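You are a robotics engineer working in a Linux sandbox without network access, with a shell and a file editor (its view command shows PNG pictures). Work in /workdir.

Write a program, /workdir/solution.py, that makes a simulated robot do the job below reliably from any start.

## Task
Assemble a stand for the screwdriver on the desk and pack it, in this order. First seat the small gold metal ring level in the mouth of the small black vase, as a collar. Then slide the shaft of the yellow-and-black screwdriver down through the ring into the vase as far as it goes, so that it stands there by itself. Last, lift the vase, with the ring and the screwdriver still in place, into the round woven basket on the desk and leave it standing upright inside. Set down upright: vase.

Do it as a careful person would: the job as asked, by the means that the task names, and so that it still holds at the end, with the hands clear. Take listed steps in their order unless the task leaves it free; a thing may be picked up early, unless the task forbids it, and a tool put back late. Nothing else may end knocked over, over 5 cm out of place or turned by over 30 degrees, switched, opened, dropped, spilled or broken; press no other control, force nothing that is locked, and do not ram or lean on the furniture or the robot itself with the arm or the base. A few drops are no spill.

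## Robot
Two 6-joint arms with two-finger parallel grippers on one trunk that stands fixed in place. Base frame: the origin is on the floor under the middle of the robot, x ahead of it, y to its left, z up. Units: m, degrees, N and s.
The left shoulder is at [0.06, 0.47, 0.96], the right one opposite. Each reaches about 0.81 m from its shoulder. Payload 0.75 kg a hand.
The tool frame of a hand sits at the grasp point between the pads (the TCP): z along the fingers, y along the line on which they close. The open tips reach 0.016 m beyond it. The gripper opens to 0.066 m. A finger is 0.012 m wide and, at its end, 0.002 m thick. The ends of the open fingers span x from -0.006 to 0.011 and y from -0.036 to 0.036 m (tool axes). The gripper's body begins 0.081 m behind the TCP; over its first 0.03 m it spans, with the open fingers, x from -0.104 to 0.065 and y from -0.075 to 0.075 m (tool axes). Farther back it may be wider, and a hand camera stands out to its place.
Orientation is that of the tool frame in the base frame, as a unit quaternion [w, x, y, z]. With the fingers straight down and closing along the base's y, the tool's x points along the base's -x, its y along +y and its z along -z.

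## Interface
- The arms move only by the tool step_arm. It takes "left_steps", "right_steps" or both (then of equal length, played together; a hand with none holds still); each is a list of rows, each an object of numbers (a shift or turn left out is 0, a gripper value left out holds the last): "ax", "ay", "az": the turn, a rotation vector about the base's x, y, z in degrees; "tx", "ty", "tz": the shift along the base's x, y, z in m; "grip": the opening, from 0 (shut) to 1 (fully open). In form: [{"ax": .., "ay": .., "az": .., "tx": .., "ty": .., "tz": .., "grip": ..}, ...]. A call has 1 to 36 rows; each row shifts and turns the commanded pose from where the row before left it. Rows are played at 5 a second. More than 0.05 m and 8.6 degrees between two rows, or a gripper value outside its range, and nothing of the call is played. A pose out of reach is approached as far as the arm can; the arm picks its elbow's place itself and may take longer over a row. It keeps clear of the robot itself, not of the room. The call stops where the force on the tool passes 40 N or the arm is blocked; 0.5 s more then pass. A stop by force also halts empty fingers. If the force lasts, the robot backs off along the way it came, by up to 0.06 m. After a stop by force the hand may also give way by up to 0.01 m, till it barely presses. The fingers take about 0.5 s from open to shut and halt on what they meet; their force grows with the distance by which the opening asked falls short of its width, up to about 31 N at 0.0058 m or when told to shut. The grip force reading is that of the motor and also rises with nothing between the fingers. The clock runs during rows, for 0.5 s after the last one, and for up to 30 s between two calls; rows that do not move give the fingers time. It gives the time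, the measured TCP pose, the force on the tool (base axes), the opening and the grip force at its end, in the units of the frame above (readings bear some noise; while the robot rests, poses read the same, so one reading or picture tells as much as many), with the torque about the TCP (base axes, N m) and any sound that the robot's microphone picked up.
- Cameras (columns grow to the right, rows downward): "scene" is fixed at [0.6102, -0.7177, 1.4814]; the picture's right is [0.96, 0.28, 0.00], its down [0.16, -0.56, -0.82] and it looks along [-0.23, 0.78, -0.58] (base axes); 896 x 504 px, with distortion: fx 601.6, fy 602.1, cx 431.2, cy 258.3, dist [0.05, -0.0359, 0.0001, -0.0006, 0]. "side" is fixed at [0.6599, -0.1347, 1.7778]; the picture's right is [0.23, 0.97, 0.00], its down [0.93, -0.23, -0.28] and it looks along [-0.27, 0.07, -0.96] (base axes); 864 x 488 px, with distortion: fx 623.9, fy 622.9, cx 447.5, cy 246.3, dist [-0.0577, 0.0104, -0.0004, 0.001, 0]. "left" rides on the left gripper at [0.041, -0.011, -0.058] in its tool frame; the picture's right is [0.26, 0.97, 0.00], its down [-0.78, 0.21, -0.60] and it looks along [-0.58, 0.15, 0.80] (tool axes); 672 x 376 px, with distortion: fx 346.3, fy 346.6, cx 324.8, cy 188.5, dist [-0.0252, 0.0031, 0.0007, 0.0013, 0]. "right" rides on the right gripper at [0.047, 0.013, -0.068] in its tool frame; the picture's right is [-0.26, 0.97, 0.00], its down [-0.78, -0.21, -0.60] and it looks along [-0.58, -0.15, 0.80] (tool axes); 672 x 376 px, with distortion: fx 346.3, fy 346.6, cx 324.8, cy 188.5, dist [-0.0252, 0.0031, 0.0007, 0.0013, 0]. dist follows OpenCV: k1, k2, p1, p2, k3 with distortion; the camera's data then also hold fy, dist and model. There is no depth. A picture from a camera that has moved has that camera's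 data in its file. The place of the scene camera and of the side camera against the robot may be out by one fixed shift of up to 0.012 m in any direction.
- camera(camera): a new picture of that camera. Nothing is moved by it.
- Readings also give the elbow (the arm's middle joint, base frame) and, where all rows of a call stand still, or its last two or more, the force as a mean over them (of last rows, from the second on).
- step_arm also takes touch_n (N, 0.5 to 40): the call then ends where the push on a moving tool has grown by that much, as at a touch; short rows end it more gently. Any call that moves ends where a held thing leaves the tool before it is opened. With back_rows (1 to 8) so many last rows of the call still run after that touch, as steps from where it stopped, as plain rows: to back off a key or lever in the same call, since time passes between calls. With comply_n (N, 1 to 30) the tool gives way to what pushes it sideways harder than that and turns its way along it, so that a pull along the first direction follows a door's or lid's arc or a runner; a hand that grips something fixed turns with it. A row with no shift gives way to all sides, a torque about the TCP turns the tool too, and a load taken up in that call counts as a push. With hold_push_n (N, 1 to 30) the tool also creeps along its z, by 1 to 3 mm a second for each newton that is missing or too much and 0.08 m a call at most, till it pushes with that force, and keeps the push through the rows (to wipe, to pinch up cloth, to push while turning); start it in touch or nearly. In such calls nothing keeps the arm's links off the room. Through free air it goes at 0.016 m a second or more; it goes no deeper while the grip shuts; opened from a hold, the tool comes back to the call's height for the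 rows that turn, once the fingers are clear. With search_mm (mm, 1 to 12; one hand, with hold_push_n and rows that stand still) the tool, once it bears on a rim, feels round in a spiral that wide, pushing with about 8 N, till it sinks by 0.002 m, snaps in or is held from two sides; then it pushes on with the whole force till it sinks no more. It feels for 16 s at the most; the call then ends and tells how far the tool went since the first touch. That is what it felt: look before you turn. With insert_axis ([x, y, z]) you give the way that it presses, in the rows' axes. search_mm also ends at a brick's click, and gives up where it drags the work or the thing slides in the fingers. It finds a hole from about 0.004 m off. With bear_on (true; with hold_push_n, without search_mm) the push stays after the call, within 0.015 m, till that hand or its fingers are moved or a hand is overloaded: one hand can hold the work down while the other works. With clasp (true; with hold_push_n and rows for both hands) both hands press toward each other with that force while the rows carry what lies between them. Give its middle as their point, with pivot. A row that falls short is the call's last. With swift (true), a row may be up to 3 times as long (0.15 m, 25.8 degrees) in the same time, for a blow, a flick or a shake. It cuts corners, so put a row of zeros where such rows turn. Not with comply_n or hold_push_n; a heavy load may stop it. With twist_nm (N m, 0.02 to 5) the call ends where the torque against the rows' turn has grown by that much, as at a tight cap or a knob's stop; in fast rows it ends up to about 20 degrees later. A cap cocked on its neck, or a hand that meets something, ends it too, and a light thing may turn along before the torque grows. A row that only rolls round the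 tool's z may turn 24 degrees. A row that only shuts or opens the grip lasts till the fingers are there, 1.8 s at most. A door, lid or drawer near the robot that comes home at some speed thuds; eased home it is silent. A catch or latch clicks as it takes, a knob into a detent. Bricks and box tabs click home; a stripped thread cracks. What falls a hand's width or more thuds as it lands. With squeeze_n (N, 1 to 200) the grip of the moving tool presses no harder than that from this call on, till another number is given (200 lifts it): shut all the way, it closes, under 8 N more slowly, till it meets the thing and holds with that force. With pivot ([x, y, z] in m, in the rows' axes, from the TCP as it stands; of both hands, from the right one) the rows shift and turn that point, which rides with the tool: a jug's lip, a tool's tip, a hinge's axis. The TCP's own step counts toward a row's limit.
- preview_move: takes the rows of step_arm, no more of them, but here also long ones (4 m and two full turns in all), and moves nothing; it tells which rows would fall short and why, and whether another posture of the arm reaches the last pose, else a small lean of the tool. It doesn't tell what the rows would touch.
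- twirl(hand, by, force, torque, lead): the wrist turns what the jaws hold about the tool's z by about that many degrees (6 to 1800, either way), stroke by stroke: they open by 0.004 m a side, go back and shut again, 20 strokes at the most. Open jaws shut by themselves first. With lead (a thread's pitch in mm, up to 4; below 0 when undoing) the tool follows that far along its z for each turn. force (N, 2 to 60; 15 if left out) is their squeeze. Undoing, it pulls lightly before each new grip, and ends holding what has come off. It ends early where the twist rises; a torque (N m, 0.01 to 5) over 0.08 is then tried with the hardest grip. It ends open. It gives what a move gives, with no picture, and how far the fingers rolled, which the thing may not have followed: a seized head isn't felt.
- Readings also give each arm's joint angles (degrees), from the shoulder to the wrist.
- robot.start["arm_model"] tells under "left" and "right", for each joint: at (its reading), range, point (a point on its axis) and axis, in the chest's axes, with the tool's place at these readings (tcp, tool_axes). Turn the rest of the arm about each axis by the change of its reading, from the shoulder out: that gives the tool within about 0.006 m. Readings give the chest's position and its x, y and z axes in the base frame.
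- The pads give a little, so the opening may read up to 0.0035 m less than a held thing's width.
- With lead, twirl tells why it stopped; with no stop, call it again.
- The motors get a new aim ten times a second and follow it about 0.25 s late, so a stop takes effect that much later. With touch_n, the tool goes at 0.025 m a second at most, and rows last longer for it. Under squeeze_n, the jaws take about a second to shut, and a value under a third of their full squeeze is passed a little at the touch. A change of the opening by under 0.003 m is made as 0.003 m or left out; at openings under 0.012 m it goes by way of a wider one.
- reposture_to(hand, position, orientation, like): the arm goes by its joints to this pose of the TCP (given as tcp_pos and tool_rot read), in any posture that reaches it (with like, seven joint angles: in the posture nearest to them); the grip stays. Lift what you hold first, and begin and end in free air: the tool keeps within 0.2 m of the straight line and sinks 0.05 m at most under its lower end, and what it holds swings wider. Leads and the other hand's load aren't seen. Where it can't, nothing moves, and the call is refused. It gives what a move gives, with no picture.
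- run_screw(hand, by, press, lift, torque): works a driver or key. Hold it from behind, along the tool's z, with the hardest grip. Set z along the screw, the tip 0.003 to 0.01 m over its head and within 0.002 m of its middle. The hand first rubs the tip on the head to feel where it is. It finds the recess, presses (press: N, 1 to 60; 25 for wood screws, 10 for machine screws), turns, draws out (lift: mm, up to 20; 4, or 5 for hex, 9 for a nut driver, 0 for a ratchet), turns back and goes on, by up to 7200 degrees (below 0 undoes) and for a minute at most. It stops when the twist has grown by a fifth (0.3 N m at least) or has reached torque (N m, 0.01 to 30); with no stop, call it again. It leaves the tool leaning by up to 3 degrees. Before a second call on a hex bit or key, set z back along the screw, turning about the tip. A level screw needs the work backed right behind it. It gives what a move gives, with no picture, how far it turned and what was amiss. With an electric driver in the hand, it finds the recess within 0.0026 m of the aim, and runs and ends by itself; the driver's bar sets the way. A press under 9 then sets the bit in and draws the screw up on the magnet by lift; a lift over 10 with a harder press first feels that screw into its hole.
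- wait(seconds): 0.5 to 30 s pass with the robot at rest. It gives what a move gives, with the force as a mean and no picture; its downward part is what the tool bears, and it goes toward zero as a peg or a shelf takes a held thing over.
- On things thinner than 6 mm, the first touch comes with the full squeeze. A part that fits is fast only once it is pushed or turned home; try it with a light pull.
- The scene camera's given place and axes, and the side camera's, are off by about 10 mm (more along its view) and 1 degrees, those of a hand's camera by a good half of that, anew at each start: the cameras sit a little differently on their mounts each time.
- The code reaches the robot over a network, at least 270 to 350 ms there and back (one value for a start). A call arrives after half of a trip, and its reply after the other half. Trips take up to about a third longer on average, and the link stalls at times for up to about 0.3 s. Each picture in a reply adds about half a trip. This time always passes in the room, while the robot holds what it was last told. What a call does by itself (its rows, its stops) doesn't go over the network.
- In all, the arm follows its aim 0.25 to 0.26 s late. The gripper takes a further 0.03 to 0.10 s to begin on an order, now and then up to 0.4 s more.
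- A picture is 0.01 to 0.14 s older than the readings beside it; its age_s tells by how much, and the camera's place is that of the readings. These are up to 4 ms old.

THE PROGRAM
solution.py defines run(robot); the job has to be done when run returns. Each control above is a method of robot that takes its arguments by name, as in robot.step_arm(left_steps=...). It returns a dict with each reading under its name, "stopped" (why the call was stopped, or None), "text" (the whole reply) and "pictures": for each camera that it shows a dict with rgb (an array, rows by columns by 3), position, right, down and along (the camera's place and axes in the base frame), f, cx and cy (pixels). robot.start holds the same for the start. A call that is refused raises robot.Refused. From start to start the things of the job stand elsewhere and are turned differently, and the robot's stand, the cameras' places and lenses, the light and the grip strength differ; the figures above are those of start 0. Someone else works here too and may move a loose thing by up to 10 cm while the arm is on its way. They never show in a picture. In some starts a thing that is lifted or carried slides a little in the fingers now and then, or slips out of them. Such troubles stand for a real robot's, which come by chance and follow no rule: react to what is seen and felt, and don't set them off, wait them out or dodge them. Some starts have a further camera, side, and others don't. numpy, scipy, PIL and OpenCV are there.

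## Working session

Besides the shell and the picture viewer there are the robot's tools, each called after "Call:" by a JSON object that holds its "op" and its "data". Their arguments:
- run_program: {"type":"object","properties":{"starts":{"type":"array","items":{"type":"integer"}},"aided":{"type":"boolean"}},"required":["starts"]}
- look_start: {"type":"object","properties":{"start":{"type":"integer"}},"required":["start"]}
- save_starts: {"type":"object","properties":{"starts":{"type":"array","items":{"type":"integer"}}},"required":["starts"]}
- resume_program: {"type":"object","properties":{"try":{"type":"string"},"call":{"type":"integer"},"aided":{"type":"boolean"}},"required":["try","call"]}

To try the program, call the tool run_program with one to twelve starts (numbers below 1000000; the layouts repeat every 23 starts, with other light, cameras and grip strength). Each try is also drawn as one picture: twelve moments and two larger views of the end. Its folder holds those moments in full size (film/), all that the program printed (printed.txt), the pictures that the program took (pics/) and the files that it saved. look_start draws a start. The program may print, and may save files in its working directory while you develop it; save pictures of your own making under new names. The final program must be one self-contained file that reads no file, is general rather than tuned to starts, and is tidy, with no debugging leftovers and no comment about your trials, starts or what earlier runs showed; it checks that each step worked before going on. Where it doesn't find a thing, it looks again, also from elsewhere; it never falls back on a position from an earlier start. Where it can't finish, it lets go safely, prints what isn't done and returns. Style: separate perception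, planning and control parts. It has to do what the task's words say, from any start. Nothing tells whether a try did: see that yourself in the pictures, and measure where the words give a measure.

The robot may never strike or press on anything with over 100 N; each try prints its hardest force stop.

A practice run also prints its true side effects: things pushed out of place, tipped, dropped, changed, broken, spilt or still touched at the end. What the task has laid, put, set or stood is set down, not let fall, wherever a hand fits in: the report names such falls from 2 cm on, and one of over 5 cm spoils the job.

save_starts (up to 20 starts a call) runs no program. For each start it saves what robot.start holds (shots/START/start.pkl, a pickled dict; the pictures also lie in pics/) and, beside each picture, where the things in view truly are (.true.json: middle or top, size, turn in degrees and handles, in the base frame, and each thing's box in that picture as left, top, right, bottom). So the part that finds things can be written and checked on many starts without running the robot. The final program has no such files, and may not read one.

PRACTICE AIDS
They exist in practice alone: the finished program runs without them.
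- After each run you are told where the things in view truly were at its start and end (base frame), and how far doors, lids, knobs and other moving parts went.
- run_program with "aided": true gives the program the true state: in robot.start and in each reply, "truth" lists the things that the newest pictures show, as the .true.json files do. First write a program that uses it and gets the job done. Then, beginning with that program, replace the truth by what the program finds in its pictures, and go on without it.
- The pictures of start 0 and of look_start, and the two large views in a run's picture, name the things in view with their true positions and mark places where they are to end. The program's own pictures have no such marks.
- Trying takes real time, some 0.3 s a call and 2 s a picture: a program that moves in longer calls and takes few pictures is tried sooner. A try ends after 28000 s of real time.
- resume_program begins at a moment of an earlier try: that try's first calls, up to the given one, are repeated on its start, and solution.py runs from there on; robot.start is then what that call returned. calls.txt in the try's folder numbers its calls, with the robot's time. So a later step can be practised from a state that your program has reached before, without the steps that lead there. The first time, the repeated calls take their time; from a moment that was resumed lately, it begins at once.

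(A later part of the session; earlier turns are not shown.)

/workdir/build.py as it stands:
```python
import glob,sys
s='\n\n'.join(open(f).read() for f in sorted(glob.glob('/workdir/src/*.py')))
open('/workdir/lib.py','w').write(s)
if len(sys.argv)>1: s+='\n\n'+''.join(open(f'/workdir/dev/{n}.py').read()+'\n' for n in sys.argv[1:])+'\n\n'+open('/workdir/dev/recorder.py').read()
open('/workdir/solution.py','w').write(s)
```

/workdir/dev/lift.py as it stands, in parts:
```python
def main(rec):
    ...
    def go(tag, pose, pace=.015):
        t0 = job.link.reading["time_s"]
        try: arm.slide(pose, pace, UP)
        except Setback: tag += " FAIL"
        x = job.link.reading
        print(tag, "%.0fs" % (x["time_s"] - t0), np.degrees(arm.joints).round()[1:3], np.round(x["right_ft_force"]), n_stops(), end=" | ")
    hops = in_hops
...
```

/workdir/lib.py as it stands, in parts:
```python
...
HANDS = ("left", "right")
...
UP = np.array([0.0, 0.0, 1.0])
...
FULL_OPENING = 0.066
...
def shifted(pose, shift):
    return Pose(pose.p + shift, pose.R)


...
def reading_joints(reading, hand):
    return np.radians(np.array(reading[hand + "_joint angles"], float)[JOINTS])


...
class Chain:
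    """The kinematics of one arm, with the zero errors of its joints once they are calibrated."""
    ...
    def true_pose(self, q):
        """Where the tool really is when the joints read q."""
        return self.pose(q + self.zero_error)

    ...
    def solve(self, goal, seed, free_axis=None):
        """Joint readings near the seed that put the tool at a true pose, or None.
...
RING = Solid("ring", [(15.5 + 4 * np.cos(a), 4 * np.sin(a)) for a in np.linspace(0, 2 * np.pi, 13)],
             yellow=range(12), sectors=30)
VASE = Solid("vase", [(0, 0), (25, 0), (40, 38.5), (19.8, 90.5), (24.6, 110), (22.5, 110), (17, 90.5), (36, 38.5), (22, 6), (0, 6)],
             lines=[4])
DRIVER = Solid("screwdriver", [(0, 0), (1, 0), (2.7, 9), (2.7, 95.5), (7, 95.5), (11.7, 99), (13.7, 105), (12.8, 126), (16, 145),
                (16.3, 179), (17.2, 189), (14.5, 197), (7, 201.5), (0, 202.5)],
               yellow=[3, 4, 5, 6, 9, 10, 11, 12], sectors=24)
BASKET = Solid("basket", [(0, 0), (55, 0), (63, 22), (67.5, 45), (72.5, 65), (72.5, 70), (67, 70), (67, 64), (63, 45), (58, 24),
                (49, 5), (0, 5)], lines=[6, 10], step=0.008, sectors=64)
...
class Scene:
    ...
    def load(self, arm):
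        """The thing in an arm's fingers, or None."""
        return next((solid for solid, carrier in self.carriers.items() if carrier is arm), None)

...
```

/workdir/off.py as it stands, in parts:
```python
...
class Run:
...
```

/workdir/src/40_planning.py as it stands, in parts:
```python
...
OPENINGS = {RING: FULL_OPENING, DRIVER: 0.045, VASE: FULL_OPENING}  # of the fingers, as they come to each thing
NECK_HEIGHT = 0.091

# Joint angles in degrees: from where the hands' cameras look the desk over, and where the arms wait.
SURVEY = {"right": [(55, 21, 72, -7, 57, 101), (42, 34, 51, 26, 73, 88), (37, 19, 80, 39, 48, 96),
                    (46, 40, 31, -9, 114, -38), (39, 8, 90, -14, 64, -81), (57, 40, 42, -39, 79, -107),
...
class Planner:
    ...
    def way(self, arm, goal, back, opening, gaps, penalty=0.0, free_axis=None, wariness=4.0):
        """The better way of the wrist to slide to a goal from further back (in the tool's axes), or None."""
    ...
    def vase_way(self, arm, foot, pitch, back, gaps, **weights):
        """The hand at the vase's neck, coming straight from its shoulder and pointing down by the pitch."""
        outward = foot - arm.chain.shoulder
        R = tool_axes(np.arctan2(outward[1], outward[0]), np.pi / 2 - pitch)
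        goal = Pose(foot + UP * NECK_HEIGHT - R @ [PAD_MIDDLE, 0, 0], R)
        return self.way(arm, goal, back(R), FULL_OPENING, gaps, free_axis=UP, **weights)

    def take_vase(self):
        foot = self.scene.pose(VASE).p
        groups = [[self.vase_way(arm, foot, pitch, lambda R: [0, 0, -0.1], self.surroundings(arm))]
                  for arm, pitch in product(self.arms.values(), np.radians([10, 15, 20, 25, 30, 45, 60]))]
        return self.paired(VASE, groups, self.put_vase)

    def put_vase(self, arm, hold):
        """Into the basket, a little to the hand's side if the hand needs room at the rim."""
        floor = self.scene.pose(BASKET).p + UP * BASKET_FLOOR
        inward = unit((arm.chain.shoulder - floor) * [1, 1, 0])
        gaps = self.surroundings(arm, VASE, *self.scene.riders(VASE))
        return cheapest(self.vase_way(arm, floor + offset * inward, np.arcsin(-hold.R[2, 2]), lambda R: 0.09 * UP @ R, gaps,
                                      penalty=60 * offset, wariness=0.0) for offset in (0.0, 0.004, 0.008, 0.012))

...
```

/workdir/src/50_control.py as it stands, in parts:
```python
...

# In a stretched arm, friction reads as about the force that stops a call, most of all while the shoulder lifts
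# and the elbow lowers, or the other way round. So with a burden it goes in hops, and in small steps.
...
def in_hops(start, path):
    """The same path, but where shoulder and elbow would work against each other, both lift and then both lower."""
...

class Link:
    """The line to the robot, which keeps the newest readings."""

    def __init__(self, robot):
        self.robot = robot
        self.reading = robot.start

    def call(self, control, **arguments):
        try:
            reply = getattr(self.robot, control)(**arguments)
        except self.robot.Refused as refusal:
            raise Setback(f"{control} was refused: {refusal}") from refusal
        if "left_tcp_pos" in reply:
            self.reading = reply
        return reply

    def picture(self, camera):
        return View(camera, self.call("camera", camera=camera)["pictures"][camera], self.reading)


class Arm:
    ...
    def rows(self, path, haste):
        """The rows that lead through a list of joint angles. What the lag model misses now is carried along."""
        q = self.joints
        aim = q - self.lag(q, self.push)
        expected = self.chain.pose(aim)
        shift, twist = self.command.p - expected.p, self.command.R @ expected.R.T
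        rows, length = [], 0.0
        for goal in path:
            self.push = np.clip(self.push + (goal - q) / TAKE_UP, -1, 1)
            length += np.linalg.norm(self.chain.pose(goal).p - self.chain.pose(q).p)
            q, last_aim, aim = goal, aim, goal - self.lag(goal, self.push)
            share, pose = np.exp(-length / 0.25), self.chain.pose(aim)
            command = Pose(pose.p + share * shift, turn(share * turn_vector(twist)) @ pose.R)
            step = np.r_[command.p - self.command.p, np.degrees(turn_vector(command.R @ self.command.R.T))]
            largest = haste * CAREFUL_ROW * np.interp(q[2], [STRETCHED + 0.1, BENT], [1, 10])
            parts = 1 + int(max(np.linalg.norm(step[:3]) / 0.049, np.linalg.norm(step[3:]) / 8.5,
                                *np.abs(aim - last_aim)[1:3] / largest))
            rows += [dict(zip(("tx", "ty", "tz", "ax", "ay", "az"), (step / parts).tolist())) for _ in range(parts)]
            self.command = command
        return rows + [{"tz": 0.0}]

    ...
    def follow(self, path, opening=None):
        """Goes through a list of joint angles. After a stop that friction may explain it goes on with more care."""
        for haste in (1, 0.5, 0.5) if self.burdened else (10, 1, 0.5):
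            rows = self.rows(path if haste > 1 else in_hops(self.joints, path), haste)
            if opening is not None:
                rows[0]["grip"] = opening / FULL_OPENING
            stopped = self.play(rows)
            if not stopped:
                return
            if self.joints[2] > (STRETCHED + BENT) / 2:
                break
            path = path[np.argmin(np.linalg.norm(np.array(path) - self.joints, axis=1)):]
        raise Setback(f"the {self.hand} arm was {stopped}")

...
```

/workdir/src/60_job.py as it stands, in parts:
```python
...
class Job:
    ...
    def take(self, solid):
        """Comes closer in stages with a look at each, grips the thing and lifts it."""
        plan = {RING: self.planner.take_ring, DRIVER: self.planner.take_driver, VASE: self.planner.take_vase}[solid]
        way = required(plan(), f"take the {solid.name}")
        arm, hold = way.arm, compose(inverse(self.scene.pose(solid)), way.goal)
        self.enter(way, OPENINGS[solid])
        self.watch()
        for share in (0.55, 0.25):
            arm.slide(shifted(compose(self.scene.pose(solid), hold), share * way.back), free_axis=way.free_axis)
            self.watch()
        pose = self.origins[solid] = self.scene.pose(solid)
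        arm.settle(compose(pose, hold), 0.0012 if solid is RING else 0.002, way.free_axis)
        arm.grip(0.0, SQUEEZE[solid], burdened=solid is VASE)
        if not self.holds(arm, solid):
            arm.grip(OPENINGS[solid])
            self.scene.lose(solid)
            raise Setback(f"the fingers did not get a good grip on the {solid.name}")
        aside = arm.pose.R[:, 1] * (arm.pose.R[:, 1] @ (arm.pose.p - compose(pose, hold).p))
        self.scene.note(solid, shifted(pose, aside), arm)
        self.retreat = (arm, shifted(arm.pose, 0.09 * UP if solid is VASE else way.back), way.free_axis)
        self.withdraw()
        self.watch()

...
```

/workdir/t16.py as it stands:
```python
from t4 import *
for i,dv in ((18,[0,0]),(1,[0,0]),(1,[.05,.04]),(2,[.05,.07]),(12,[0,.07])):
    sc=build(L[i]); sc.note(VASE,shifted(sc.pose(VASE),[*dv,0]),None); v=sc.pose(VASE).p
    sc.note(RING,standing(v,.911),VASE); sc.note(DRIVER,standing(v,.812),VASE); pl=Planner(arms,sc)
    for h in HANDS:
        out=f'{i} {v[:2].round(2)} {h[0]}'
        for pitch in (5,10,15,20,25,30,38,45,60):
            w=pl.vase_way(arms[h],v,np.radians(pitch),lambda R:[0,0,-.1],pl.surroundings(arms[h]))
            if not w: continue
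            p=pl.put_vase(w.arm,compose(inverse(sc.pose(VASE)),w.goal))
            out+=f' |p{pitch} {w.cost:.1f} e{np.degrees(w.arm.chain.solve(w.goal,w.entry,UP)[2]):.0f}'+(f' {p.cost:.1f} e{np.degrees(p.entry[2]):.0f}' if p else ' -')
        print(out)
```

```bash
cd /workdir
python3 - <<'E'
p='/workdir/src/50_control.py'; s=open(p).read()
a=s.index('# In a stretched arm'); b=s.index('class Link')
s=s[:a]+'''# In a stretched arm, friction reads as nearly the force that stops a call, and more so at speed.
# With a burden, the shoulder and the elbow then turn no more than CAREFUL_ROW in a row.
STRETCHED, BENT = np.radians([65, 100])  # angles of the elbow
CAREFUL_ROW = np.radians([0.5, 1.0])


'''+s[b:]
s=s.replace("kg\n\n# In a","kg\n# In a")
s=s.replace("[STRETCHED + 0.1, BENT]","[STRETCHED, BENT]")
s=s.replace('''        for haste in (1, 0.5, 0.5) if self.burdened else (10, 1, 0.5):
            rows = self.rows(path if haste > 1 else in_hops(self.joints, path), haste)
''','''        for haste in (1 if self.burdened else 10, 0.7, 0.4):
            rows = self.rows(path, haste)
''')
open(p,'w').write(s)
p='/workdir/src/40_planning.py'; s=open(p).read()
s=s.replace('''        return self.way(arm, goal, back(R), FULL_OPENING, gaps, free_axis=UP, **weights)
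''','''        way = self.way(arm, goal, back(R), FULL_OPENING, gaps, free_axis=UP, **weights)
        lifted = way and arm.chain.solve(shifted(goal, VASE_LIFT), way.entry, UP)
        return None if lifted is None else way._replace(cost=way.cost + max(0.0, (CARRYING_BEND - lifted[2]) / 0.08) ** 2)
''')
s=s.replace('''NECK_HEIGHT = 0.091
''','''NECK_HEIGHT = 0.091
VASE_LIFT = 0.09 * UP
CARRYING_BEND = np.radians(57)  # an elbow that is straighter than this carries the vase badly
''')
s=s.replace("lambda R: 0.09 * UP @ R, gaps,","lambda R: VASE_LIFT @ R, gaps,").replace("np.radians([10, 15, 20, 25, 30, 45, 60])","np.radians([15, 20, 25, 30, 38, 45, 60])")
open(p,'w').write(s)
p='/workdir/src/60_job.py'; s=open(p).read()
s=s.replace("0.09 * UP if solid is VASE else way.back","VASE_LIFT if solid is VASE else way.back")
open(p,'w').write(s)
E
python3 build.py log; python3 t16.py; python3 t4.py base | sed 's/ring.*| vase/vase/' | sort -k2,3 | awk '{k=$2 $3 $4 $7 $8; if(!(k in s)){s[k]=1; print}}'
```

```text
18 [0.42 0.18] l |p15 3.5 e138 1.1 e74 |p20 2.5 e137 0.7 e70 |p25 1.8 e136 0.4 e64 |p30 1.7 e133 0.0 e57 |p38 1.2 e129 1.7 e52 |p45 2.4 e125 16.0 e39
18 [0.42 0.18] r |p15 1.2 e60 1.1 e133 |p20 1.3 e58 0.7 e130 |p25 4.1 e54 0.4 e126 |p30 12.4 e49 0.0 e122 |p38 85.9 e37 0.0 e117
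1 [0.37 0.18] l |p15 3.5 e146 1.1 e86 |p20 2.5 e145 0.7 e82 |p25 2.2 e143 0.4 e77 |p30 1.8 e141 0.0 e72 |p38 1.2 e137 0.0 e63 |p45 2.4 e133 0.4 e55
1 [0.37 0.18] r |p15 1.2 e70 1.1 e140 |p20 0.9 e68 0.7 e137 |p25 0.9 e65 0.4 e134 |p30 1.2 e61 0.0 e130 |p38 11.1 e52 0.0 e125 |p45 66.7 e41 0.0 e119
1 [0.42 0.22] l |p15 4.7 e143 1.1 e86 |p20 4.3 e142 0.7 e82 |p25 3.9 e141 0.4 e77 |p30 3.6 e139 0.0 e72 |p38 3.8 e134 0.0 e63 |p45 4.4 e130 0.4 e55
1 [0.42 0.22] r |p15 22.1 e40 1.1 e140 |p20 40.2 e36 0.7 e137
2 [0.42 0.2 ] l |p15 5.2 e141 1.1 e61 |p20 4.9 e140 0.8 e57 |p25 4.9 e138 2.1 e52 |p30 4.9 e136 7.8 e45 |p38 4.3 e132 47.4 e26 |p45 4.4 e128 -
2 [0.42 0.2 ] r |p15 5.4 e52 1.1 e142 |p20 10.1 e49 0.7 e139 |p25 21.6 e44 0.4 e135 |p30 53.6 e37 0.0 e131
12 [0.42 0.2 ] l |p15 5.1 e141 2.5 e51 |p20 4.4 e140 5.7 e47 |p25 4.1 e138 14.3 e40 |p30 4.0 e136 36.3 e30 |p38 3.9 e132 - |p45 4.9 e128 -
12 [0.42 0.2 ] r |p15 5.3 e52 1.1 e130 |p20 9.9 e49 0.7 e127 |p25 21.3 e44 0.4 e123 |p30 53.3 e37 0.0 e119
17 [0.32 0.18] vase r 1.0 p30 put 0.0 e69,130
20 [0.37 0.08] vase r 1.0 p30 put 0.0 e92,121
10 [0.37 0.13] vase r 1.0 p30 put 0.0 e78,122
1 [0.37 0.18] vase r 1.2 p30 put 0.0 e61,130
0 [0.42 0.08] vase r 1.0 p30 put 0.0 e84,119
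12 [0.42 0.13] vase r 1.0 p30 put 0.0 e69,119
18 [0.42 0.18] vase l 1.7 p30 put 0.0 e133,57
```

Call:
{"op": "run_program", "data": {"starts": [41,24,23,31,35,30], "aided": true}}

```text
start 41: the program ran to its end; ended at 322 s after 227 calls; force stops 0; side effects: none; picture: runs/029_start41/film.png
truly, at the start (base frame, m): throwing ring middle [0.45, 0.06, 0.805], turned 0.0 degrees; clay vase middle [0.42, 0.18, 0.855], turned 0.0 degrees; cross screwdriver middle [0.58, -0.02, 0.815], turned 0.0 degrees; coiled basket middle [0.424, -0.144, 0.835], turned 93.0 degrees; voice fader middle [0.452, -0.27, 0.85], slid to 0.0 (shut 0.0, open 0.064); clay hen middle [0.43, 0.34, 0.848], turned -90.0 degrees; display turntable switch middle [0.536, 0.16, 0.846], turned to -0.0 degrees (shut 0.0, open 36.0); keys fader middle [0.452, -0.326, 0.85], slid to 0.0 (shut 0.0, open 0.064); voice bass knob middle [0.56, -0.27, 0.85], turned to 130.0 degrees (shut 0.0, open 260.0); tape fader middle [0.452, -0.382, 0.85], slid to 0.0 (shut 0.0, open 0.064)
truly, at the end (base frame, m): throwing ring middle [0.422, -0.148, 0.913], turned -19.0 degrees; clay vase middle [0.422, -0.148, 0.86], turned -19.0 degrees; cross screwdriver middle [0.426, -0.145, 0.915], turned 31.0 degrees; coiled basket middle [0.424, -0.144, 0.835], turned 93.0 degrees; voice fader middle [0.452, -0.27, 0.85], slid to 0.0 (shut 0.0, open 0.064); keys fader middle [0.452, -0.326, 0.85], slid to 0.0 (shut 0.0, open 0.064); tape fader middle [0.452, -0.382, 0.85], slid to 0.0 (shut 0.0, open 0.064); clay hen middle [0.43, 0.34, 0.848], turned -90.0 degrees; main fader middle [0.452, -0.438, 0.85], slid to 0.0 (shut 0.0, open 0.064); voice bass knob middle [0.56, -0.27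, 0.85], turned to 130.0 degrees (shut 0.0, open 260.0); record button middle [0.46, -0.495, 0.844], slid to -0.0 (shut 0.0, open 0.003); keys bass knob middle [0.56, -0.326, 0.85], turned to 130.0 degrees (shut 0.0, open 260.0)
truly, parts that move: voice fader slides from 0 (shut) to 64 (open) mm: 0 at the start, 0 to 0 on the way, 0 at the end; display turntable switch turns from 0 (shut) to 36 (open) degrees: -0 at the start, -0 to -0 on the way, -0 at the end; keys fader slides from 0 (shut) to 64 (open) mm: 0 at the start, 0 to 0 on the way, 0 at the end; voice bass knob turns from 0 (shut) to 260 (open) degrees: 130 at the start, 130 to 130 on the way, 130 at the end; tape fader slides from 0 (shut) to 64 (open) mm: 0 at the start, 0 to 0 on the way, 0 at the end; main fader slides from 0 (shut) to 64 (open) mm: 0 at the start, 0 to 0 on the way, 0 at the end; record button slides from 0 (shut) to 3 (open) mm: -0 at the start, -0 to -0 on the way, -0 at the end; keys bass knob turns from 0 (shut) to 260 (open) degrees: 130 at the start, 130 to 130 on the way, 130 at the end
111 Setback: the vase is no longer where it was.
127 Setback: the screwdriver is no longer where it was.
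227 Done: the vase stands in the basket, with the ring and the screwdriver in place.
2:get_ 42:take-r 65:seat-l 93:leve 105:take-s 112:find 117:take-s 128:find 133:take-s 157:stan-l 184:take-v 207:pack-r 222:chec

start 24: the program ran to its end; ended at 284 s after 199 calls; force stops 0; side effects: none; picture: runs/029_start24/film.png
truly, at the start (base frame, m): throwing ring middle [0.4, 0.06, 0.805], turned 0.0 degrees; clay vase middle [0.37, 0.18, 0.855], turned 0.0 degrees; cross screwdriver middle [0.53, -0.02, 0.815], turned 0.0 degrees; coiled basket middle [0.364, -0.137, 0.835], turned -92.0 degrees; display turntable switch middle [0.486, 0.16, 0.846], turned to -0.0 degrees (shut 0.0, open 36.0); clay hen middle [0.38, 0.34, 0.848], turned -90.0 degrees; voice fader middle [0.402, -0.27, 0.85], slid to 0.0 (shut 0.0, open 0.064); keys fader middle [0.402, -0.326, 0.85], slid to 0.0 (shut 0.0, open 0.064); voice bass knob middle [0.51, -0.27, 0.85], turned to 130.0 degrees (shut 0.0, open 260.0); display turntable plate middle [0.61, 0.23, 0.841], turned to 0.0 degrees (shut 0.0, open 360.0); display turntable middle [0.59, 0.23, 0.817], turned -90.0 degrees; tape fader middle [0.402, -0.382, 0.85], slid to 0.0 (shut 0.0, open 0.064); voice treble knob middle [0.562, -0.27, 0.85], turned to 130.0 degrees (shut 0.0, open 260.0); keys bass knob middle [0.51, -0.326, 0.85], turned to 130.0 degrees (shut 0.0, open 260.0)
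truly, at the end (base frame, m): throwing ring middle [0.367, -0.136, 0.913], turned 27.0 degrees; clay vase middle [0.367, -0.136, 0.86], turned -9.0 degrees; cross screwdriver middle [0.362, -0.136, 0.914], turned 144.0 degrees; coiled basket middle [0.364, -0.137, 0.835], turned -92.0 degrees; voice fader middle [0.402, -0.27, 0.85], slid to 0.0 (shut 0.0, open 0.064); keys fader middle [0.402, -0.326, 0.85], slid to 0.0 (shut 0.0, open 0.064); tape fader middle [0.402, -0.382, 0.85], slid to 0.0 (shut 0.0, open 0.064); clay hen middle [0.38, 0.34, 0.848], turned -90.0 degrees; main fader middle [0.402, -0.438, 0.85], slid to 0.0 (shut 0.0, open 0.064); voice bass knob middle [0.51, -0.27, 0.85], turned to 130.0 degrees (shut 0.0, open 260.0); keys bass knob middle [0.51, -0.326, 0.85], turned to 130.0 degrees (shut 0.0, open 260.0); record button middle [0.41, -0.495, 0.844], slid to -0.0 (shut 0.0, open 0.003); tape bass knob middle [0.51, -0.382, 0.85], turned to 130.0 degrees (shut 0.0, open 260.0); display turntable switch middle [0.486, 0.16, 0.846], turned to -0.0 degrees (shut 0.0, open 36.0); sound mixer middle [0.51, -0.38, 0.946], turned -90.0 degrees; main bass knob middle [0.51, -0.438, 0.85], turned to 130.0 degrees (shut 0.0, open 260.0)
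truly, parts that move: display turntable switch turns from 0 (shut) to 36 (open) degrees: -0 at the start, -0 to -0 on the way, -0 at the end; voice fader slides from 0 (shut) to 64 (open) mm: 0 at the start, 0 to 0 on the way, 0 at the end; keys fader slides from 0 (shut) to 64 (open) mm: 0 at the start, 0 to 0 on the way, 0 at the end; voice bass knob turns from 0 (shut) to 260 (open) degrees: 130 at the start, 130 to 130 on the way, 130 at the end; display turntable plate turns from 0 (shut) to 360 (open) degrees: 0 at the start, 0 to 0 on the way, 0 at the end; tape fader slides from 0 (shut) to 64 (open) mm: 0 at the start, 0 to 0 on the way, 0 at the end; voice treble knob turns from 0 (shut) to 260 (open) degrees: 130 at the start, 130 to 130 on the way, 130 at the end; keys bass knob turns from 0 (shut) to 260 (open) degrees: 130 at the start, 130 to 130 on the way, 130 at the end
199 Done: the vase stands in the basket, with the ring and the screwdriver in place.
2:get_ 42:take-r 65:seat-l 93:leve 105:take-s 128:stan-r 157:take-v 179:pack-r 194:chec

start 23: the program ran to its end; ended at 327 s after 216 calls; force stops 0; side effects: none; picture: runs/029_start23/film.png
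truly, at the start (base frame, m): throwing ring middle [0.45, -0.04, 0.805], turned 0.0 degrees; clay vase middle [0.42, 0.08, 0.855], turned 0.0 degrees; cross screwdriver middle [0.58, -0.12, 0.815], turned 0.0 degrees; coiled basket middle [0.506, -0.237, 0.835], turned -6.0 degrees; clay hen middle [0.43, 0.24, 0.848], turned -90.0 degrees; display turntable switch middle [0.536, 0.06, 0.846], turned to -0.0 degrees (shut 0.0, open 36.0); voice fader middle [0.452, -0.37, 0.85], slid to 0.0 (shut 0.0, open 0.064); keys fader middle [0.452, -0.426, 0.85], slid to 0.0 (shut 0.0, open 0.064)
truly, at the end (base frame, m): throwing ring middle [0.505, -0.238, 0.913], turned -31.0 degrees; clay vase middle [0.505, -0.238, 0.86], turned -31.0 degrees; cross screwdriver middle [0.501, -0.236, 0.914], turned 108.0 degrees; coiled basket middle [0.506, -0.237, 0.835], turned -6.0 degrees; voice fader middle [0.452, -0.37, 0.85], slid to 0.0 (shut 0.0, open 0.064); clay hen middle [0.43, 0.24, 0.848], turned -90.0 degrees; keys fader middle [0.452, -0.426, 0.85], slid to 0.0 (shut 0.0, open 0.064); tape fader middle [0.452, -0.482, 0.85], slid to 0.0 (shut 0.0, open 0.064)
truly, parts that move: display turntable switch turns from 0 (shut) to 36 (open) degrees: -0 at the start, -0 to -0 on the way, -0 at the end; voice fader slides from 0 (shut) to 64 (open) mm: 0 at the start, 0 to 0 on the way, 0 at the end; keys fader slides from 0 (shut) to 64 (open) mm: 0 at the start, 0 to 0 on the way, 0 at the end; tape fader slides from 0 (shut) to 64 (open) mm: 0 at the start, 0 to 0 on the way, 0 at the end; display turntable plate turns from 0 (shut) to 360 (open) degrees: 0 at the start, 0 to 0 on the way, 0 at the end; voice bass knob turns from 0 (shut) to 260 (open) degrees: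 130 at the start, 130 to 130 on the way, 130 at the end; voice treble knob turns from 0 (shut) to 260 (open) degrees: 130 at the start, 130 to 130 on the way, 130 at the end; voice gain knob turns from 0 (shut) to 260 (open) degrees: 0 at the start, 0 to 0 on the way, 0 at the end
115 Setback: the vase is no longer where it was.
216 Done: the vase stands in the basket, with the ring and the screwdriver in place.
2:get_ 42:take-r 64:seat-l 93:leve 109:take-s 116:find 121:take-s 143:stan-r 175:take-v 197:pack-r 211:chec

start 31: the program ran to its end; ended at 321 s after 225 calls; force stops 0; side effects: none; picture: runs/029_start31/film.png
truly, at the start (base frame, m): throwing ring middle [0.4, 0.01, 0.805], turned 0.0 degrees; clay vase middle [0.37, 0.13, 0.855], turned 0.0 degrees; cross screwdriver middle [0.53, -0.07, 0.815], turned 0.0 degrees; coiled basket middle [0.478, -0.183, 0.835], turned 7.0 degrees; display turntable switch middle [0.486, 0.11, 0.846], turned to -0.0 degrees (shut 0.0, open 36.0); clay hen middle [0.38, 0.29, 0.848], turned -90.0 degrees; voice fader middle [0.402, -0.32, 0.85], slid to 0.0 (shut 0.0, open 0.064); keys fader middle [0.402, -0.376, 0.85], slid to 0.0 (shut 0.0, open 0.064); voice bass knob middle [0.51, -0.32, 0.85], turned to 130.0 degrees (shut 0.0, open 260.0)
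truly, at the end (base frame, m): throwing ring middle [0.476, -0.184, 0.913], turned -31.0 degrees; clay vase middle [0.476, -0.184, 0.86], turned -31.0 degrees; cross screwdriver middle [0.472, -0.184, 0.914], turned -150.0 degrees; coiled basket middle [0.478, -0.183, 0.835], turned 7.0 degrees; voice fader middle [0.402, -0.32, 0.85], slid to 0.0 (shut 0.0, open 0.064); clay hen middle [0.38, 0.29, 0.848], turned -90.0 degrees; keys fader middle [0.402, -0.376, 0.85], slid to 0.0 (shut 0.0, open 0.064); tape fader middle [0.402, -0.432, 0.85], slid to 0.0 (shut 0.0, open 0.064); main fader middle [0.402, -0.488, 0.85], slid to 0.0 (shut 0.0, open 0.064); voice bass knob middle [0.51, -0.32, 0.85], turned to 130.0 degrees (shut 0.0, open 260.0); keys bass knob middle [0.51, -0.376, 0.85], turned to 130.0 degrees (shut 0.0, open 260.0); display turntable switch middle [0.486, 0.11, 0.846], turned to -0.0 degrees (shut 0.0, open 36.0)
truly, parts that move: display turntable switch turns from 0 (shut) to 36 (open) degrees: -0 at the start, -0 to -0 on the way, -0 at the end; voice fader slides from 0 (shut) to 64 (open) mm: 0 at the start, 0 to 0 on the way, 0 at the end; keys fader slides from 0 (shut) to 64 (open) mm: 0 at the start, 0 to 0 on the way, 0 at the end; voice bass knob turns from 0 (shut) to 260 (open) degrees: 130 at the start, 130 to 130 on the way, 130 at the end; tape fader slides from 0 (shut) to 64 (open) mm: 0 at the start, 0 to 0 on the way, 0 at the end; main fader slides from 0 (shut) to 64 (open) mm: 0 at the start, 0 to 0 on the way, 0 at the end; keys bass knob turns from 0 (shut) to 260 (open) degrees: 130 at the start, 130 to 130 on the way, 130 at the end; display turntable plate turns from 0 (shut) to 360 (open) degrees: 0 at the start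, 0 to 0 on the way, 0 at the end
109 Setback: the ring is not level yet.
225 Done: the vase stands in the basket, with the ring and the screwdriver in place.
2:get_ 42:take-r 66:seat-l 94:leve 109:leve 125:take-s 148:stan-r 183:take-v 206:pack-r 220:chec

start 35: the program ran to its end; ended at 309 s after 226 calls; force stops 0; side effects: none; picture: runs/029_start35/film.png
truly, at the start (base frame, m): throwing ring middle [0.45, 0.01, 0.805], turned 0.0 degrees; clay vase middle [0.42, 0.13, 0.855], turned 0.0 degrees; cross screwdriver middle [0.58, -0.07, 0.815], turned 0.0 degrees; coiled basket middle [0.469, -0.179, 0.835], turned 179.0 degrees; clay hen middle [0.43, 0.29, 0.848], turned -90.0 degrees; display turntable switch middle [0.536, 0.11, 0.846], turned to -0.0 degrees (shut 0.0, open 36.0); voice fader middle [0.452, -0.32, 0.85], slid to 0.0 (shut 0.0, open 0.064); keys fader middle [0.452, -0.376, 0.85], slid to 0.0 (shut 0.0, open 0.064); display turntable middle [0.64, 0.18, 0.817], turned -90.0 degrees; display turntable plate middle [0.66, 0.18, 0.841], turned to 0.0 degrees (shut 0.0, open 360.0); voice bass knob middle [0.56, -0.32, 0.85], turned to 130.0 degrees (shut 0.0, open 260.0); tape fader middle [0.452, -0.432, 0.85], slid to 0.0 (shut 0.0, open 0.064)
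truly, at the end (base frame, m): throwing ring middle [0.469, -0.181, 0.913], turned -25.0 degrees; clay vase middle [0.469, -0.181, 0.86], turned -25.0 degrees; cross screwdriver middle [0.47, -0.185, 0.914], turned -27.0 degrees; coiled basket middle [0.469, -0.179, 0.835], turned 179.0 degrees; voice fader middle [0.452, -0.32, 0.85], slid to 0.0 (shut 0.0, open 0.064); clay hen middle [0.43, 0.29, 0.848], turned -90.0 degrees; keys fader middle [0.452, -0.376, 0.85], slid to 0.0 (shut 0.0, open 0.064); tape fader middle [0.452, -0.432, 0.85], slid to 0.0 (shut 0.0, open 0.064); main fader middle [0.452, -0.488, 0.85], slid to 0.0 (shut 0.0, open 0.064); voice bass knob middle [0.56, -0.32, 0.85], turned to 130.0 degrees (shut 0.0, open 260.0)
truly, parts that move: display turntable switch turns from 0 (shut) to 36 (open) degrees: -0 at the start, -0 to -0 on the way, -0 at the end; voice fader slides from 0 (shut) to 64 (open) mm: 0 at the start, 0 to 0 on the way, 0 at the end; keys fader slides from 0 (shut) to 64 (open) mm: 0 at the start, 0 to 0 on the way, 0 at the end; display turntable plate turns from 0 (shut) to 360 (open) degrees: 0 at the start, 0 to 0 on the way, 0 at the end; voice bass knob turns from 0 (shut) to 260 (open) degrees: 130 at the start, 130 to 130 on the way, 130 at the end; tape fader slides from 0 (shut) to 64 (open) mm: 0 at the start, 0 to 0 on the way, 0 at the end; main fader slides from 0 (shut) to 64 (open) mm: 0 at the start, 0 to 0 on the way, 0 at the end; voice treble knob turns from 0 (shut) to 260 (open) degrees: 130 at the start, 130 to 130 on the way, 130 at the end
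105 Setback: the ring is not level yet.
130 Setback: the screwdriver is no longer where it was.
226 Done: the vase stands in the basket, with the ring and the screwdriver in place.
2:get_ 42:take-r 64:seat-l 87:leve 105:leve 119:take-s 131:find 136:take-s 158:stan-r 185:take-v 207:pack-r 221:chec

start 30: the program ran to its end; ended at 279 s after 203 calls; force stops 0; side effects: none; picture: runs/029_start30/film.png
truly, at the start (base frame, m): throwing ring middle [0.4, 0.06, 0.805], turned 0.0 degrees; clay vase middle [0.37, 0.18, 0.855], turned 0.0 degrees; cross screwdriver middle [0.53, -0.02, 0.815], turned 0.0 degrees; coiled basket middle [0.449, -0.147, 0.835], turned -90.0 degrees; display turntable switch middle [0.486, 0.16, 0.846], turned to -0.0 degrees (shut 0.0, open 36.0); voice fader middle [0.402, -0.27, 0.85], slid to 0.0 (shut 0.0, open 0.064); clay hen middle [0.38, 0.34, 0.848], turned -90.0 degrees; keys fader middle [0.402, -0.326, 0.85], slid to 0.0 (shut 0.0, open 0.064); voice bass knob middle [0.51, -0.27, 0.85], turned to 130.0 degrees (shut 0.0, open 260.0); tape fader middle [0.402, -0.382, 0.85], slid to 0.0 (shut 0.0, open 0.064); voice treble knob middle [0.562, -0.27, 0.85], turned to 130.0 degrees (shut 0.0, open 260.0); display turntable plate middle [0.61, 0.23, 0.841], turned to 0.0 degrees (shut 0.0, open 360.0); keys bass knob middle [0.51, -0.326, 0.85], turned to 130.0 degrees (shut 0.0, open 260.0); display turntable middle [0.59, 0.23, 0.817], turned -90.0 degrees
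truly, at the end (base frame, m): throwing ring middle [0.452, -0.15, 0.916], turned -3.0 degrees; clay vase middle [0.452, -0.15, 0.86], turned -22.0 degrees; cross screwdriver middle [0.451, -0.149, 0.917], turned 21.0 degrees; coiled basket middle [0.449, -0.147, 0.835], turned -90.0 degrees; voice fader middle [0.402, -0.27, 0.85], slid to 0.0 (shut 0.0, open 0.064); keys fader middle [0.402, -0.326, 0.85], slid to 0.0 (shut 0.0, open 0.064); tape fader middle [0.402, -0.382, 0.85], slid to 0.0 (shut 0.0, open 0.064); clay hen middle [0.38, 0.34, 0.848], turned -90.0 degrees; main fader middle [0.402, -0.438, 0.85], slid to 0.0 (shut 0.0, open 0.064); voice bass knob middle [0.51, -0.27, 0.85], turned to 130.0 degrees (shut 0.0, open 260.0); keys bass knob middle [0.51, -0.326, 0.85], turned to 130.0 degrees (shut 0.0, open 260.0); record button middle [0.41, -0.495, 0.844], slid to -0.0 (shut 0.0, open 0.003); tape bass knob middle [0.51, -0.382, 0.85], turned to 130.0 degrees (shut 0.0, open 260.0); display turntable switch middle [0.486, 0.16, 0.846], turned to -0.0 degrees (shut 0.0, open 36.0); sound mixer middle [0.51, -0.38, 0.946], turned -90.0 degrees; main bass knob middle [0.51, -0.438, 0.85], turned to 130.0 degrees (shut 0.0, open 260.0)
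truly, parts that move: display turntable switch turns from 0 (shut) to 36 (open) degrees: -0 at the start, -0 to -0 on the way, -0 at the end; voice fader slides from 0 (shut) to 64 (open) mm: 0 at the start, 0 to 0 on the way, 0 at the end; keys fader slides from 0 (shut) to 64 (open) mm: 0 at the start, 0 to 0 on the way, 0 at the end; voice bass knob turns from 0 (shut) to 260 (open) degrees: 130 at the start, 130 to 130 on the way, 130 at the end; tape fader slides from 0 (shut) to 64 (open) mm: 0 at the start, 0 to 0 on the way, 0 at the end; voice treble knob turns from 0 (shut) to 260 (open) degrees: 130 at the start, 130 to 130 on the way, 130 at the end; display turntable plate turns from 0 (shut) to 360 (open) degrees: 0 at the start, 0 to 0 on the way, 0 at the end; keys bass knob turns from 0 (shut) to 260 (open) degrees: 130 at the start, 130 to 130 on the way, 130 at the end
203 Done: the vase stands in the basket, with the ring and the screwdriver in place.
2:get_ 42:take-r 70:seat-l 99:leve 111:take-s 133:stan-l 160:take-v 184:pack-r 198:chec
```

```bash
cd /workdir
cat off.py; cat > ev.py <<'E'
from off import *
import glob
NM={'ring':RING,'vase':VASE,'screwdriver':DRIVER,'basket':BASKET}
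def summary(name):
    log,notes=pickle.load(open(f'runs/{name}/log.pkl','rb')); T={}; out=[]; said=dict(notes.get('said',[])); steps={i:n[:4]+('-'+a[0] if a else '') for i,n,a in notes['steps']}
    ch={h:Chain(log[0][2],h) for h in HANDS}; tilt={}
    for i,(n,k,x) in enumerate(log):
        snap={a:(b,c) for a,b,c in notes['snap'].get(i,[])}
        for t in x.get('truth') or []:
            nm=t['name'].split()[-1]
            if nm not in NM: continue
            c=np.array(t['centre']); car=snap.get(nm,(None,))[0]
            root=car
            while root in snap and snap[root][0]: root=snap[root][0]
            if nm in T and root not in HANDS and T[nm][1] not in HANDS and np.linalg.norm(c-T[nm][0])>.006 and not(nm=='screwdriver' and car=='vase'): out.append(f'{i}:{nm[:4]} moved {(c-T[nm][0]).round(3)}')
            T[nm]=(c,root); tilt[nm]=t['tilt']
        if x.get('stopped'): out.append(f'{i}:STOP '+x['stopped'][8:60])
        if x.get('sound'): out.append(f'{i}:sound {x["sound"]}')
        if i in said: out.append(f'{i}:"{said[i][9:40] if said[i][0]=="S" else said[i][:30]}"')
        if i in steps and steps[i][:4] in('leve','take','chec') and 'ring' in tilt and steps[i]!='take-r': out.append(f'{steps[i]}(r{tilt["ring"]})')
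    print(name,' '.join(out), 'end tilts',tilt.get('vase'),tilt.get('ring'),tilt.get('screwdriver'))
for a in sys.argv[1:]:
    for d in sorted(glob.glob(f'runs/{a}*')): summary(d[5:])
E
python3 ev.py 029 019_start6 019_start0
```

```text
import pickle, sys, numpy as np, cv2
from lib import *
np.set_printoptions(precision=4, suppress=True, linewidth=200)
class Run:
        s.log, s.notes = pickle.load(open(f'/workdir/runs/{path}/log.pkl','rb'))
        s.start = s.log[0][2]
        s.chains = {h: Chain(s.start, h) for h in HANDS}
        s.views = []; s.T = {}; reading = s.start; T={}
        for i,(n,k,r) in enumerate(s.log):
            if 'left_tcp_pos' in r: reading = r
            for t in r.get('truth') or []: T[t['name']] = t
            for c,p in (r.get('pictures') or {}).items():
                v = View(c,p,reading); v.i = i; v.T = dict(T); s.views.append(v)
        s.T = T
        s.cal = Calibration(s.chains, s.start.get('cameras') or list(s.start['pictures']))
        import os
        if os.path.exists(f'/workdir/runs/{path}/cal.npy'): s.notes['cal']=np.load(f'/workdir/runs/{path}/cal.npy')
        if 'cal' in s.notes and len(s.notes['cal'])==len(s.cal.values): s.apply(s.notes['cal'])
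    def apply(s, values):
        s.cal.values = values
        for h in HANDS: s.chains[h].zero_error = values[s.cal.slots[h]][6:].copy()
        for v in s.views: s.cal.place(v)
    def v(s, i, name=None):
        return [v for v in s.views if v.i==i and name in (None,v.name)][0]
def bright(rgb, g=0.55): return (255*(rgb/255.)**g).astype(np.uint8)
def crop(v, centre, half, out=400, lines=(), g=0.55):
    c = v.project(centre); r = half/v.pixel_size(centre); k = out/(2*r)
    M = np.array([[k,0,out/2-k*c[0]],[0,k,out/2-k*c[1]]])
    im = cv2.warpAffine(bright(v.rgb,g)[...,::-1].copy(), M, (out,out), flags=cv2.INTER_CUBIC)
    for pts,col in lines:
        for u in v.project(pts).reshape(-1,2):
            u = M@np.r_[u,1]
            if np.all(np.abs(u)<5000): cv2.circle(im,(int(u[0]*16),int(u[1]*16)),16,col,-1,cv2.LINE_AA,4)
    cv2.putText(im,f'{getattr(v,"i","")} {v.name}',(3,14),0,0.5,(0,255,255),1)
    return im
def sheet(ims, cols, out='/workdir/v/m.png'):
    ims=list(ims)
    while len(ims)%cols: ims.append(np.zeros_like(ims[0]))
    cv2.imwrite(out,np.vstack([np.hstack(ims[i:i+cols]) for i in range(0,len(ims),cols)]))
def circle(c, r, n=40, axis=UP):
    a=np.linspace(0,2*np.pi,n,endpoint=False); F=frame_about(axis)
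    return np.asarray(c)+r*(np.cos(a)[:,None]*F[:,0]+np.sin(a)[:,None]*F[:,1])
def show(v, items, centre, half, out=450, g=0.5):
    lines=[]
    for solid,pose in items:
        o=solid.outline(pose,v.p); ok=v.sees(o.points)
        for s2,p2 in items:
            if s2 is not solid: ok&=~s2.hides(p2,o.points,v.p)
        lines+=[(o.points[ok&~o.yellow],(0,0,255)),(o.points[ok&o.yellow],(255,0,255))]
    return crop(v,centre,half,out,[l for l in lines if len(l[0])],g)
def stand(xy,z=DESK_Z): return Pose(np.array([xy[0],xy[1],z]),np.eye(3))
class SnapArm:
    def __init__(s,h,c,q,op=.066): s.hand,s.chain,s.joints,s.opening=h,c,q,op
    pose=property(lambda s:s.chain.true_pose(s.joints))
def scene_at(r,i):
    "the scene as known after call i"
    v=[v for v in r.views if v.i<=i][-1]; sc=Scene(None,r.cal)
    rd=[x[2] for x in r.log[:i+1] if 'left_tcp_pos' in x[2]][-1]
    sc.arms={h:SnapArm(h,r.chains[h],reading_joints(rd,h),rd[h+'_gripper_width']) for h in HANDS}
    named={s.name:s for s in GUESSES}|sc.arms|{None:None}
    for n,c,p in r.notes['snap'][i]: sc.carriers[named[n]],sc.places[named[n]]=named[c],Pose(*p); sc.lost.discard(named[n])
    return sc
def groups(r):
    "lists of consecutive pictures"
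    G=[]
    for v in r.views:
        if G and v.i-G[-1][-1].i<=1: G[-1].append(v)
        else: G.append([v])
    return G
029_start23 88:ring moved [-0.011 -0.006 -0.003] 88:vase moved [-0.006 -0.004  0.002] 89:ring moved [ 0.012  0.006 -0.002] 89:vase moved [ 0.006  0.004 -0.002] leve(r27) take-s(r1) 115:"the vase is no longer where it " take-s(r1) take-v(r1) chec(r1) 216:"Done: the vase stands in the b" end tilts 0 1 87
029_start24 leve(r23) take-s(r2) take-v(r2) chec(r2) 199:"Done: the vase stands in the b" end tilts 0 2 86
029_start30 leve(r10) take-s(r1) take-v(r1) chec(r1) 203:"Done: the vase stands in the b" end tilts 0 1 98
029_start31 89:ring moved [-0.002  0.    -0.006] leve(r9) 109:"the ring is not level yet." leve(r7) take-s(r2) take-v(r2) chec(r2) 225:"Done: the vase stands in the b" end tilts 0 2 88
029_start35 82:ring moved [ 0.002  0.    -0.006] leve(r8) 105:"the ring is not level yet." leve(r1) take-s(r1) 126:scre moved [ 0.054 -0.026  0.   ] 127:scre moved [ 0.026 -0.011  0.   ] 130:"the screwdriver is no longer wh" take-s(r1) take-v(r1) chec(r1) 226:"Done: the vase stands in the b" end tilts 0 1 90
029_start41 88:ring moved [ 0.     0.    -0.008] leve(r1) take-s(r0) 111:"the vase is no longer where it " take-s(r0) 123:scre moved [0.052 0.025 0.   ] 127:"the screwdriver is no longer wh" take-s(r0) take-v(r0) chec(r0) 227:"Done: the vase stands in the b" end tilts 0 0 78
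019_start6 90:ring moved [ 0.006  0.006 -0.003] 91:ring moved [-0.006 -0.006 -0.002] leve(r17) take-s(r3) 118:scre moved [-0.055  0.059  0.001] 122:"the screwdriver is no longer wh" take-s(r3) take-v(r3) chec(r3) 225:"Done: the vase stands in the b" end tilts 0 3 89
019_start0 83:ring moved [-0.002 -0.003 -0.005] leve(r16) take-s(r2) take-v(r2) chec(r2) 195:"Done: the vase stands in the b" end tilts 0 2 85
```

```bash
cd /workdir && cat > tl.py <<'E'
from off import *
r=Run(sys.argv[1]); a,b=int(sys.argv[2]),int(sys.argv[3]); h=sys.argv[4]; names=sys.argv[5:]; T={}; last=None
for i,(n,k,x) in enumerate(r.log):
    for t in x.get('truth') or []: T[t['name']]=t
    if not a<=i<=b: continue
    tr=' '.join(f"{nm[:4]}{t['centre']}{t['tilt']}".replace(', ',',') for nm in names for q,t in T.items() if q.endswith(nm)); new=tr!=last; last=tr
    if n=='camera':
        if new: print(i,'  look',tr)
    else:
        q=reading_joints(x,h); p=r.chains[h].true_pose(q)
        print(i,n[:4],len(k.get(h+'_steps',[])),'t%.0f'%x['time_s'],p.p.round(4),'w%.4f'%x[h+'_gripper_width'],'F',np.round(x[h+'_ft_force']).astype(int),(x['stopped'] or '')[:60],x.get('sound') or '',tr if new else '')
E
python3 tl.py 029_start23 76 94 left ring vase;  python3 tl.py 019_start6 78 94 left ring vase
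```

```text
76 step 2 t148 [0.4213 0.0774 0.9362] w0.0405 F [-11  12   0]   ring[0.421,0.082,0.921]0 vase[0.42,0.08,0.855]0
77   look ring[0.421,0.081,0.921]0 vase[0.42,0.08,0.855]0
78   look ring[0.421,0.081,0.922]0 vase[0.42,0.08,0.855]0
81 step 2 t152 [0.4225 0.0761 0.9309] w0.0405 F [-3  4  3]   ring[0.422,0.08,0.916]0 vase[0.42,0.08,0.855]0
82 step 2 t153 [0.4221 0.0765 0.9289] w0.0405 F [ 10 -10  10]   ring[0.421,0.08,0.914]0 vase[0.42,0.08,0.855]0
83 step 2 t155 [0.4217 0.0767 0.9293] w0.0405 F [10 -7  8]   
84 step 2 t156 [0.4215 0.0766 0.9293] w0.0405 F [ 12 -10  12]   
85 step 2 t157 [0.4205 0.0776 0.9297] w0.0405 F [ 15 -11  14]   ring[0.42,0.081,0.915]0 vase[0.419,0.08,0.856]1
86 step 2 t158 [0.4195 0.0774 0.9291] w0.0405 F [ 7 -1 12]   
87 step 2 t160 [0.4202 0.0769 0.9298] w0.0405 F [ 0  6 11]   
88 step 2 t161 [0.4151 0.0746 0.9242] w0.0483 F [ 2 -1  9]   ring[0.409,0.075,0.912]31 vase[0.413,0.076,0.858]6
89 step 5 t163 [0.4023 0.0863 0.9665] w0.0483 F [ 2 -1 -9]   ring[0.421,0.081,0.91]26 vase[0.419,0.08,0.856]1
90   look ring[0.423,0.081,0.91]26 vase[0.42,0.079,0.856]1
91   look ring[0.42,0.08,0.91]27 vase[0.419,0.079,0.855]0
94 step 8 t168 [0.4239 0.0739 0.9826] w0.0274 F [-20  20  -8]   
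78 step 2 t142 [0.3748 0.1271 0.9335] w0.0403 F [-3  3 -4]   ring[0.371,0.131,0.921]0 vase[0.37,0.13,0.855]0
83 step 2 t145 [0.3742 0.128  0.9287] w0.0403 F [-10  12  -3]   ring[0.37,0.132,0.916]1 vase[0.37,0.13,0.855]0
84 step 2 t146 [0.3733 0.1254 0.9289] w0.0403 F [ 2 -1  4]   ring[0.369,0.13,0.916]1 vase[0.37,0.13,0.855]0
85 step 2 t148 [0.3734 0.1257 0.9284] w0.0403 F [ 3 -4  9]   ring[0.369,0.13,0.915]1 vase[0.37,0.13,0.855]0
86 step 2 t149 [0.3734 0.1258 0.9278] w0.0403 F [  9 -10  13]   
87 step 2 t150 [0.3733 0.1259 0.9281] w0.0403 F [  8 -11  13]   
88 step 2 t151 [0.3733 0.1259 0.9281] w0.0403 F [ 4 -8 12]   
89 step 2 t152 [0.3735 0.1257 0.9281] w0.0403 F [ 5 -9 16]   
90 step 2 t154 [0.3758 0.1298 0.9273] w0.0485 F [ 8 -8 16]   ring[0.375,0.136,0.912]18 vase[0.373,0.133,0.857]4
91 step 5 t156 [0.3702 0.1389 0.9722] w0.0485 F [ 0 -1 -8]   ring[0.369,0.13,0.91]17 vase[0.37,0.13,0.855]0
```

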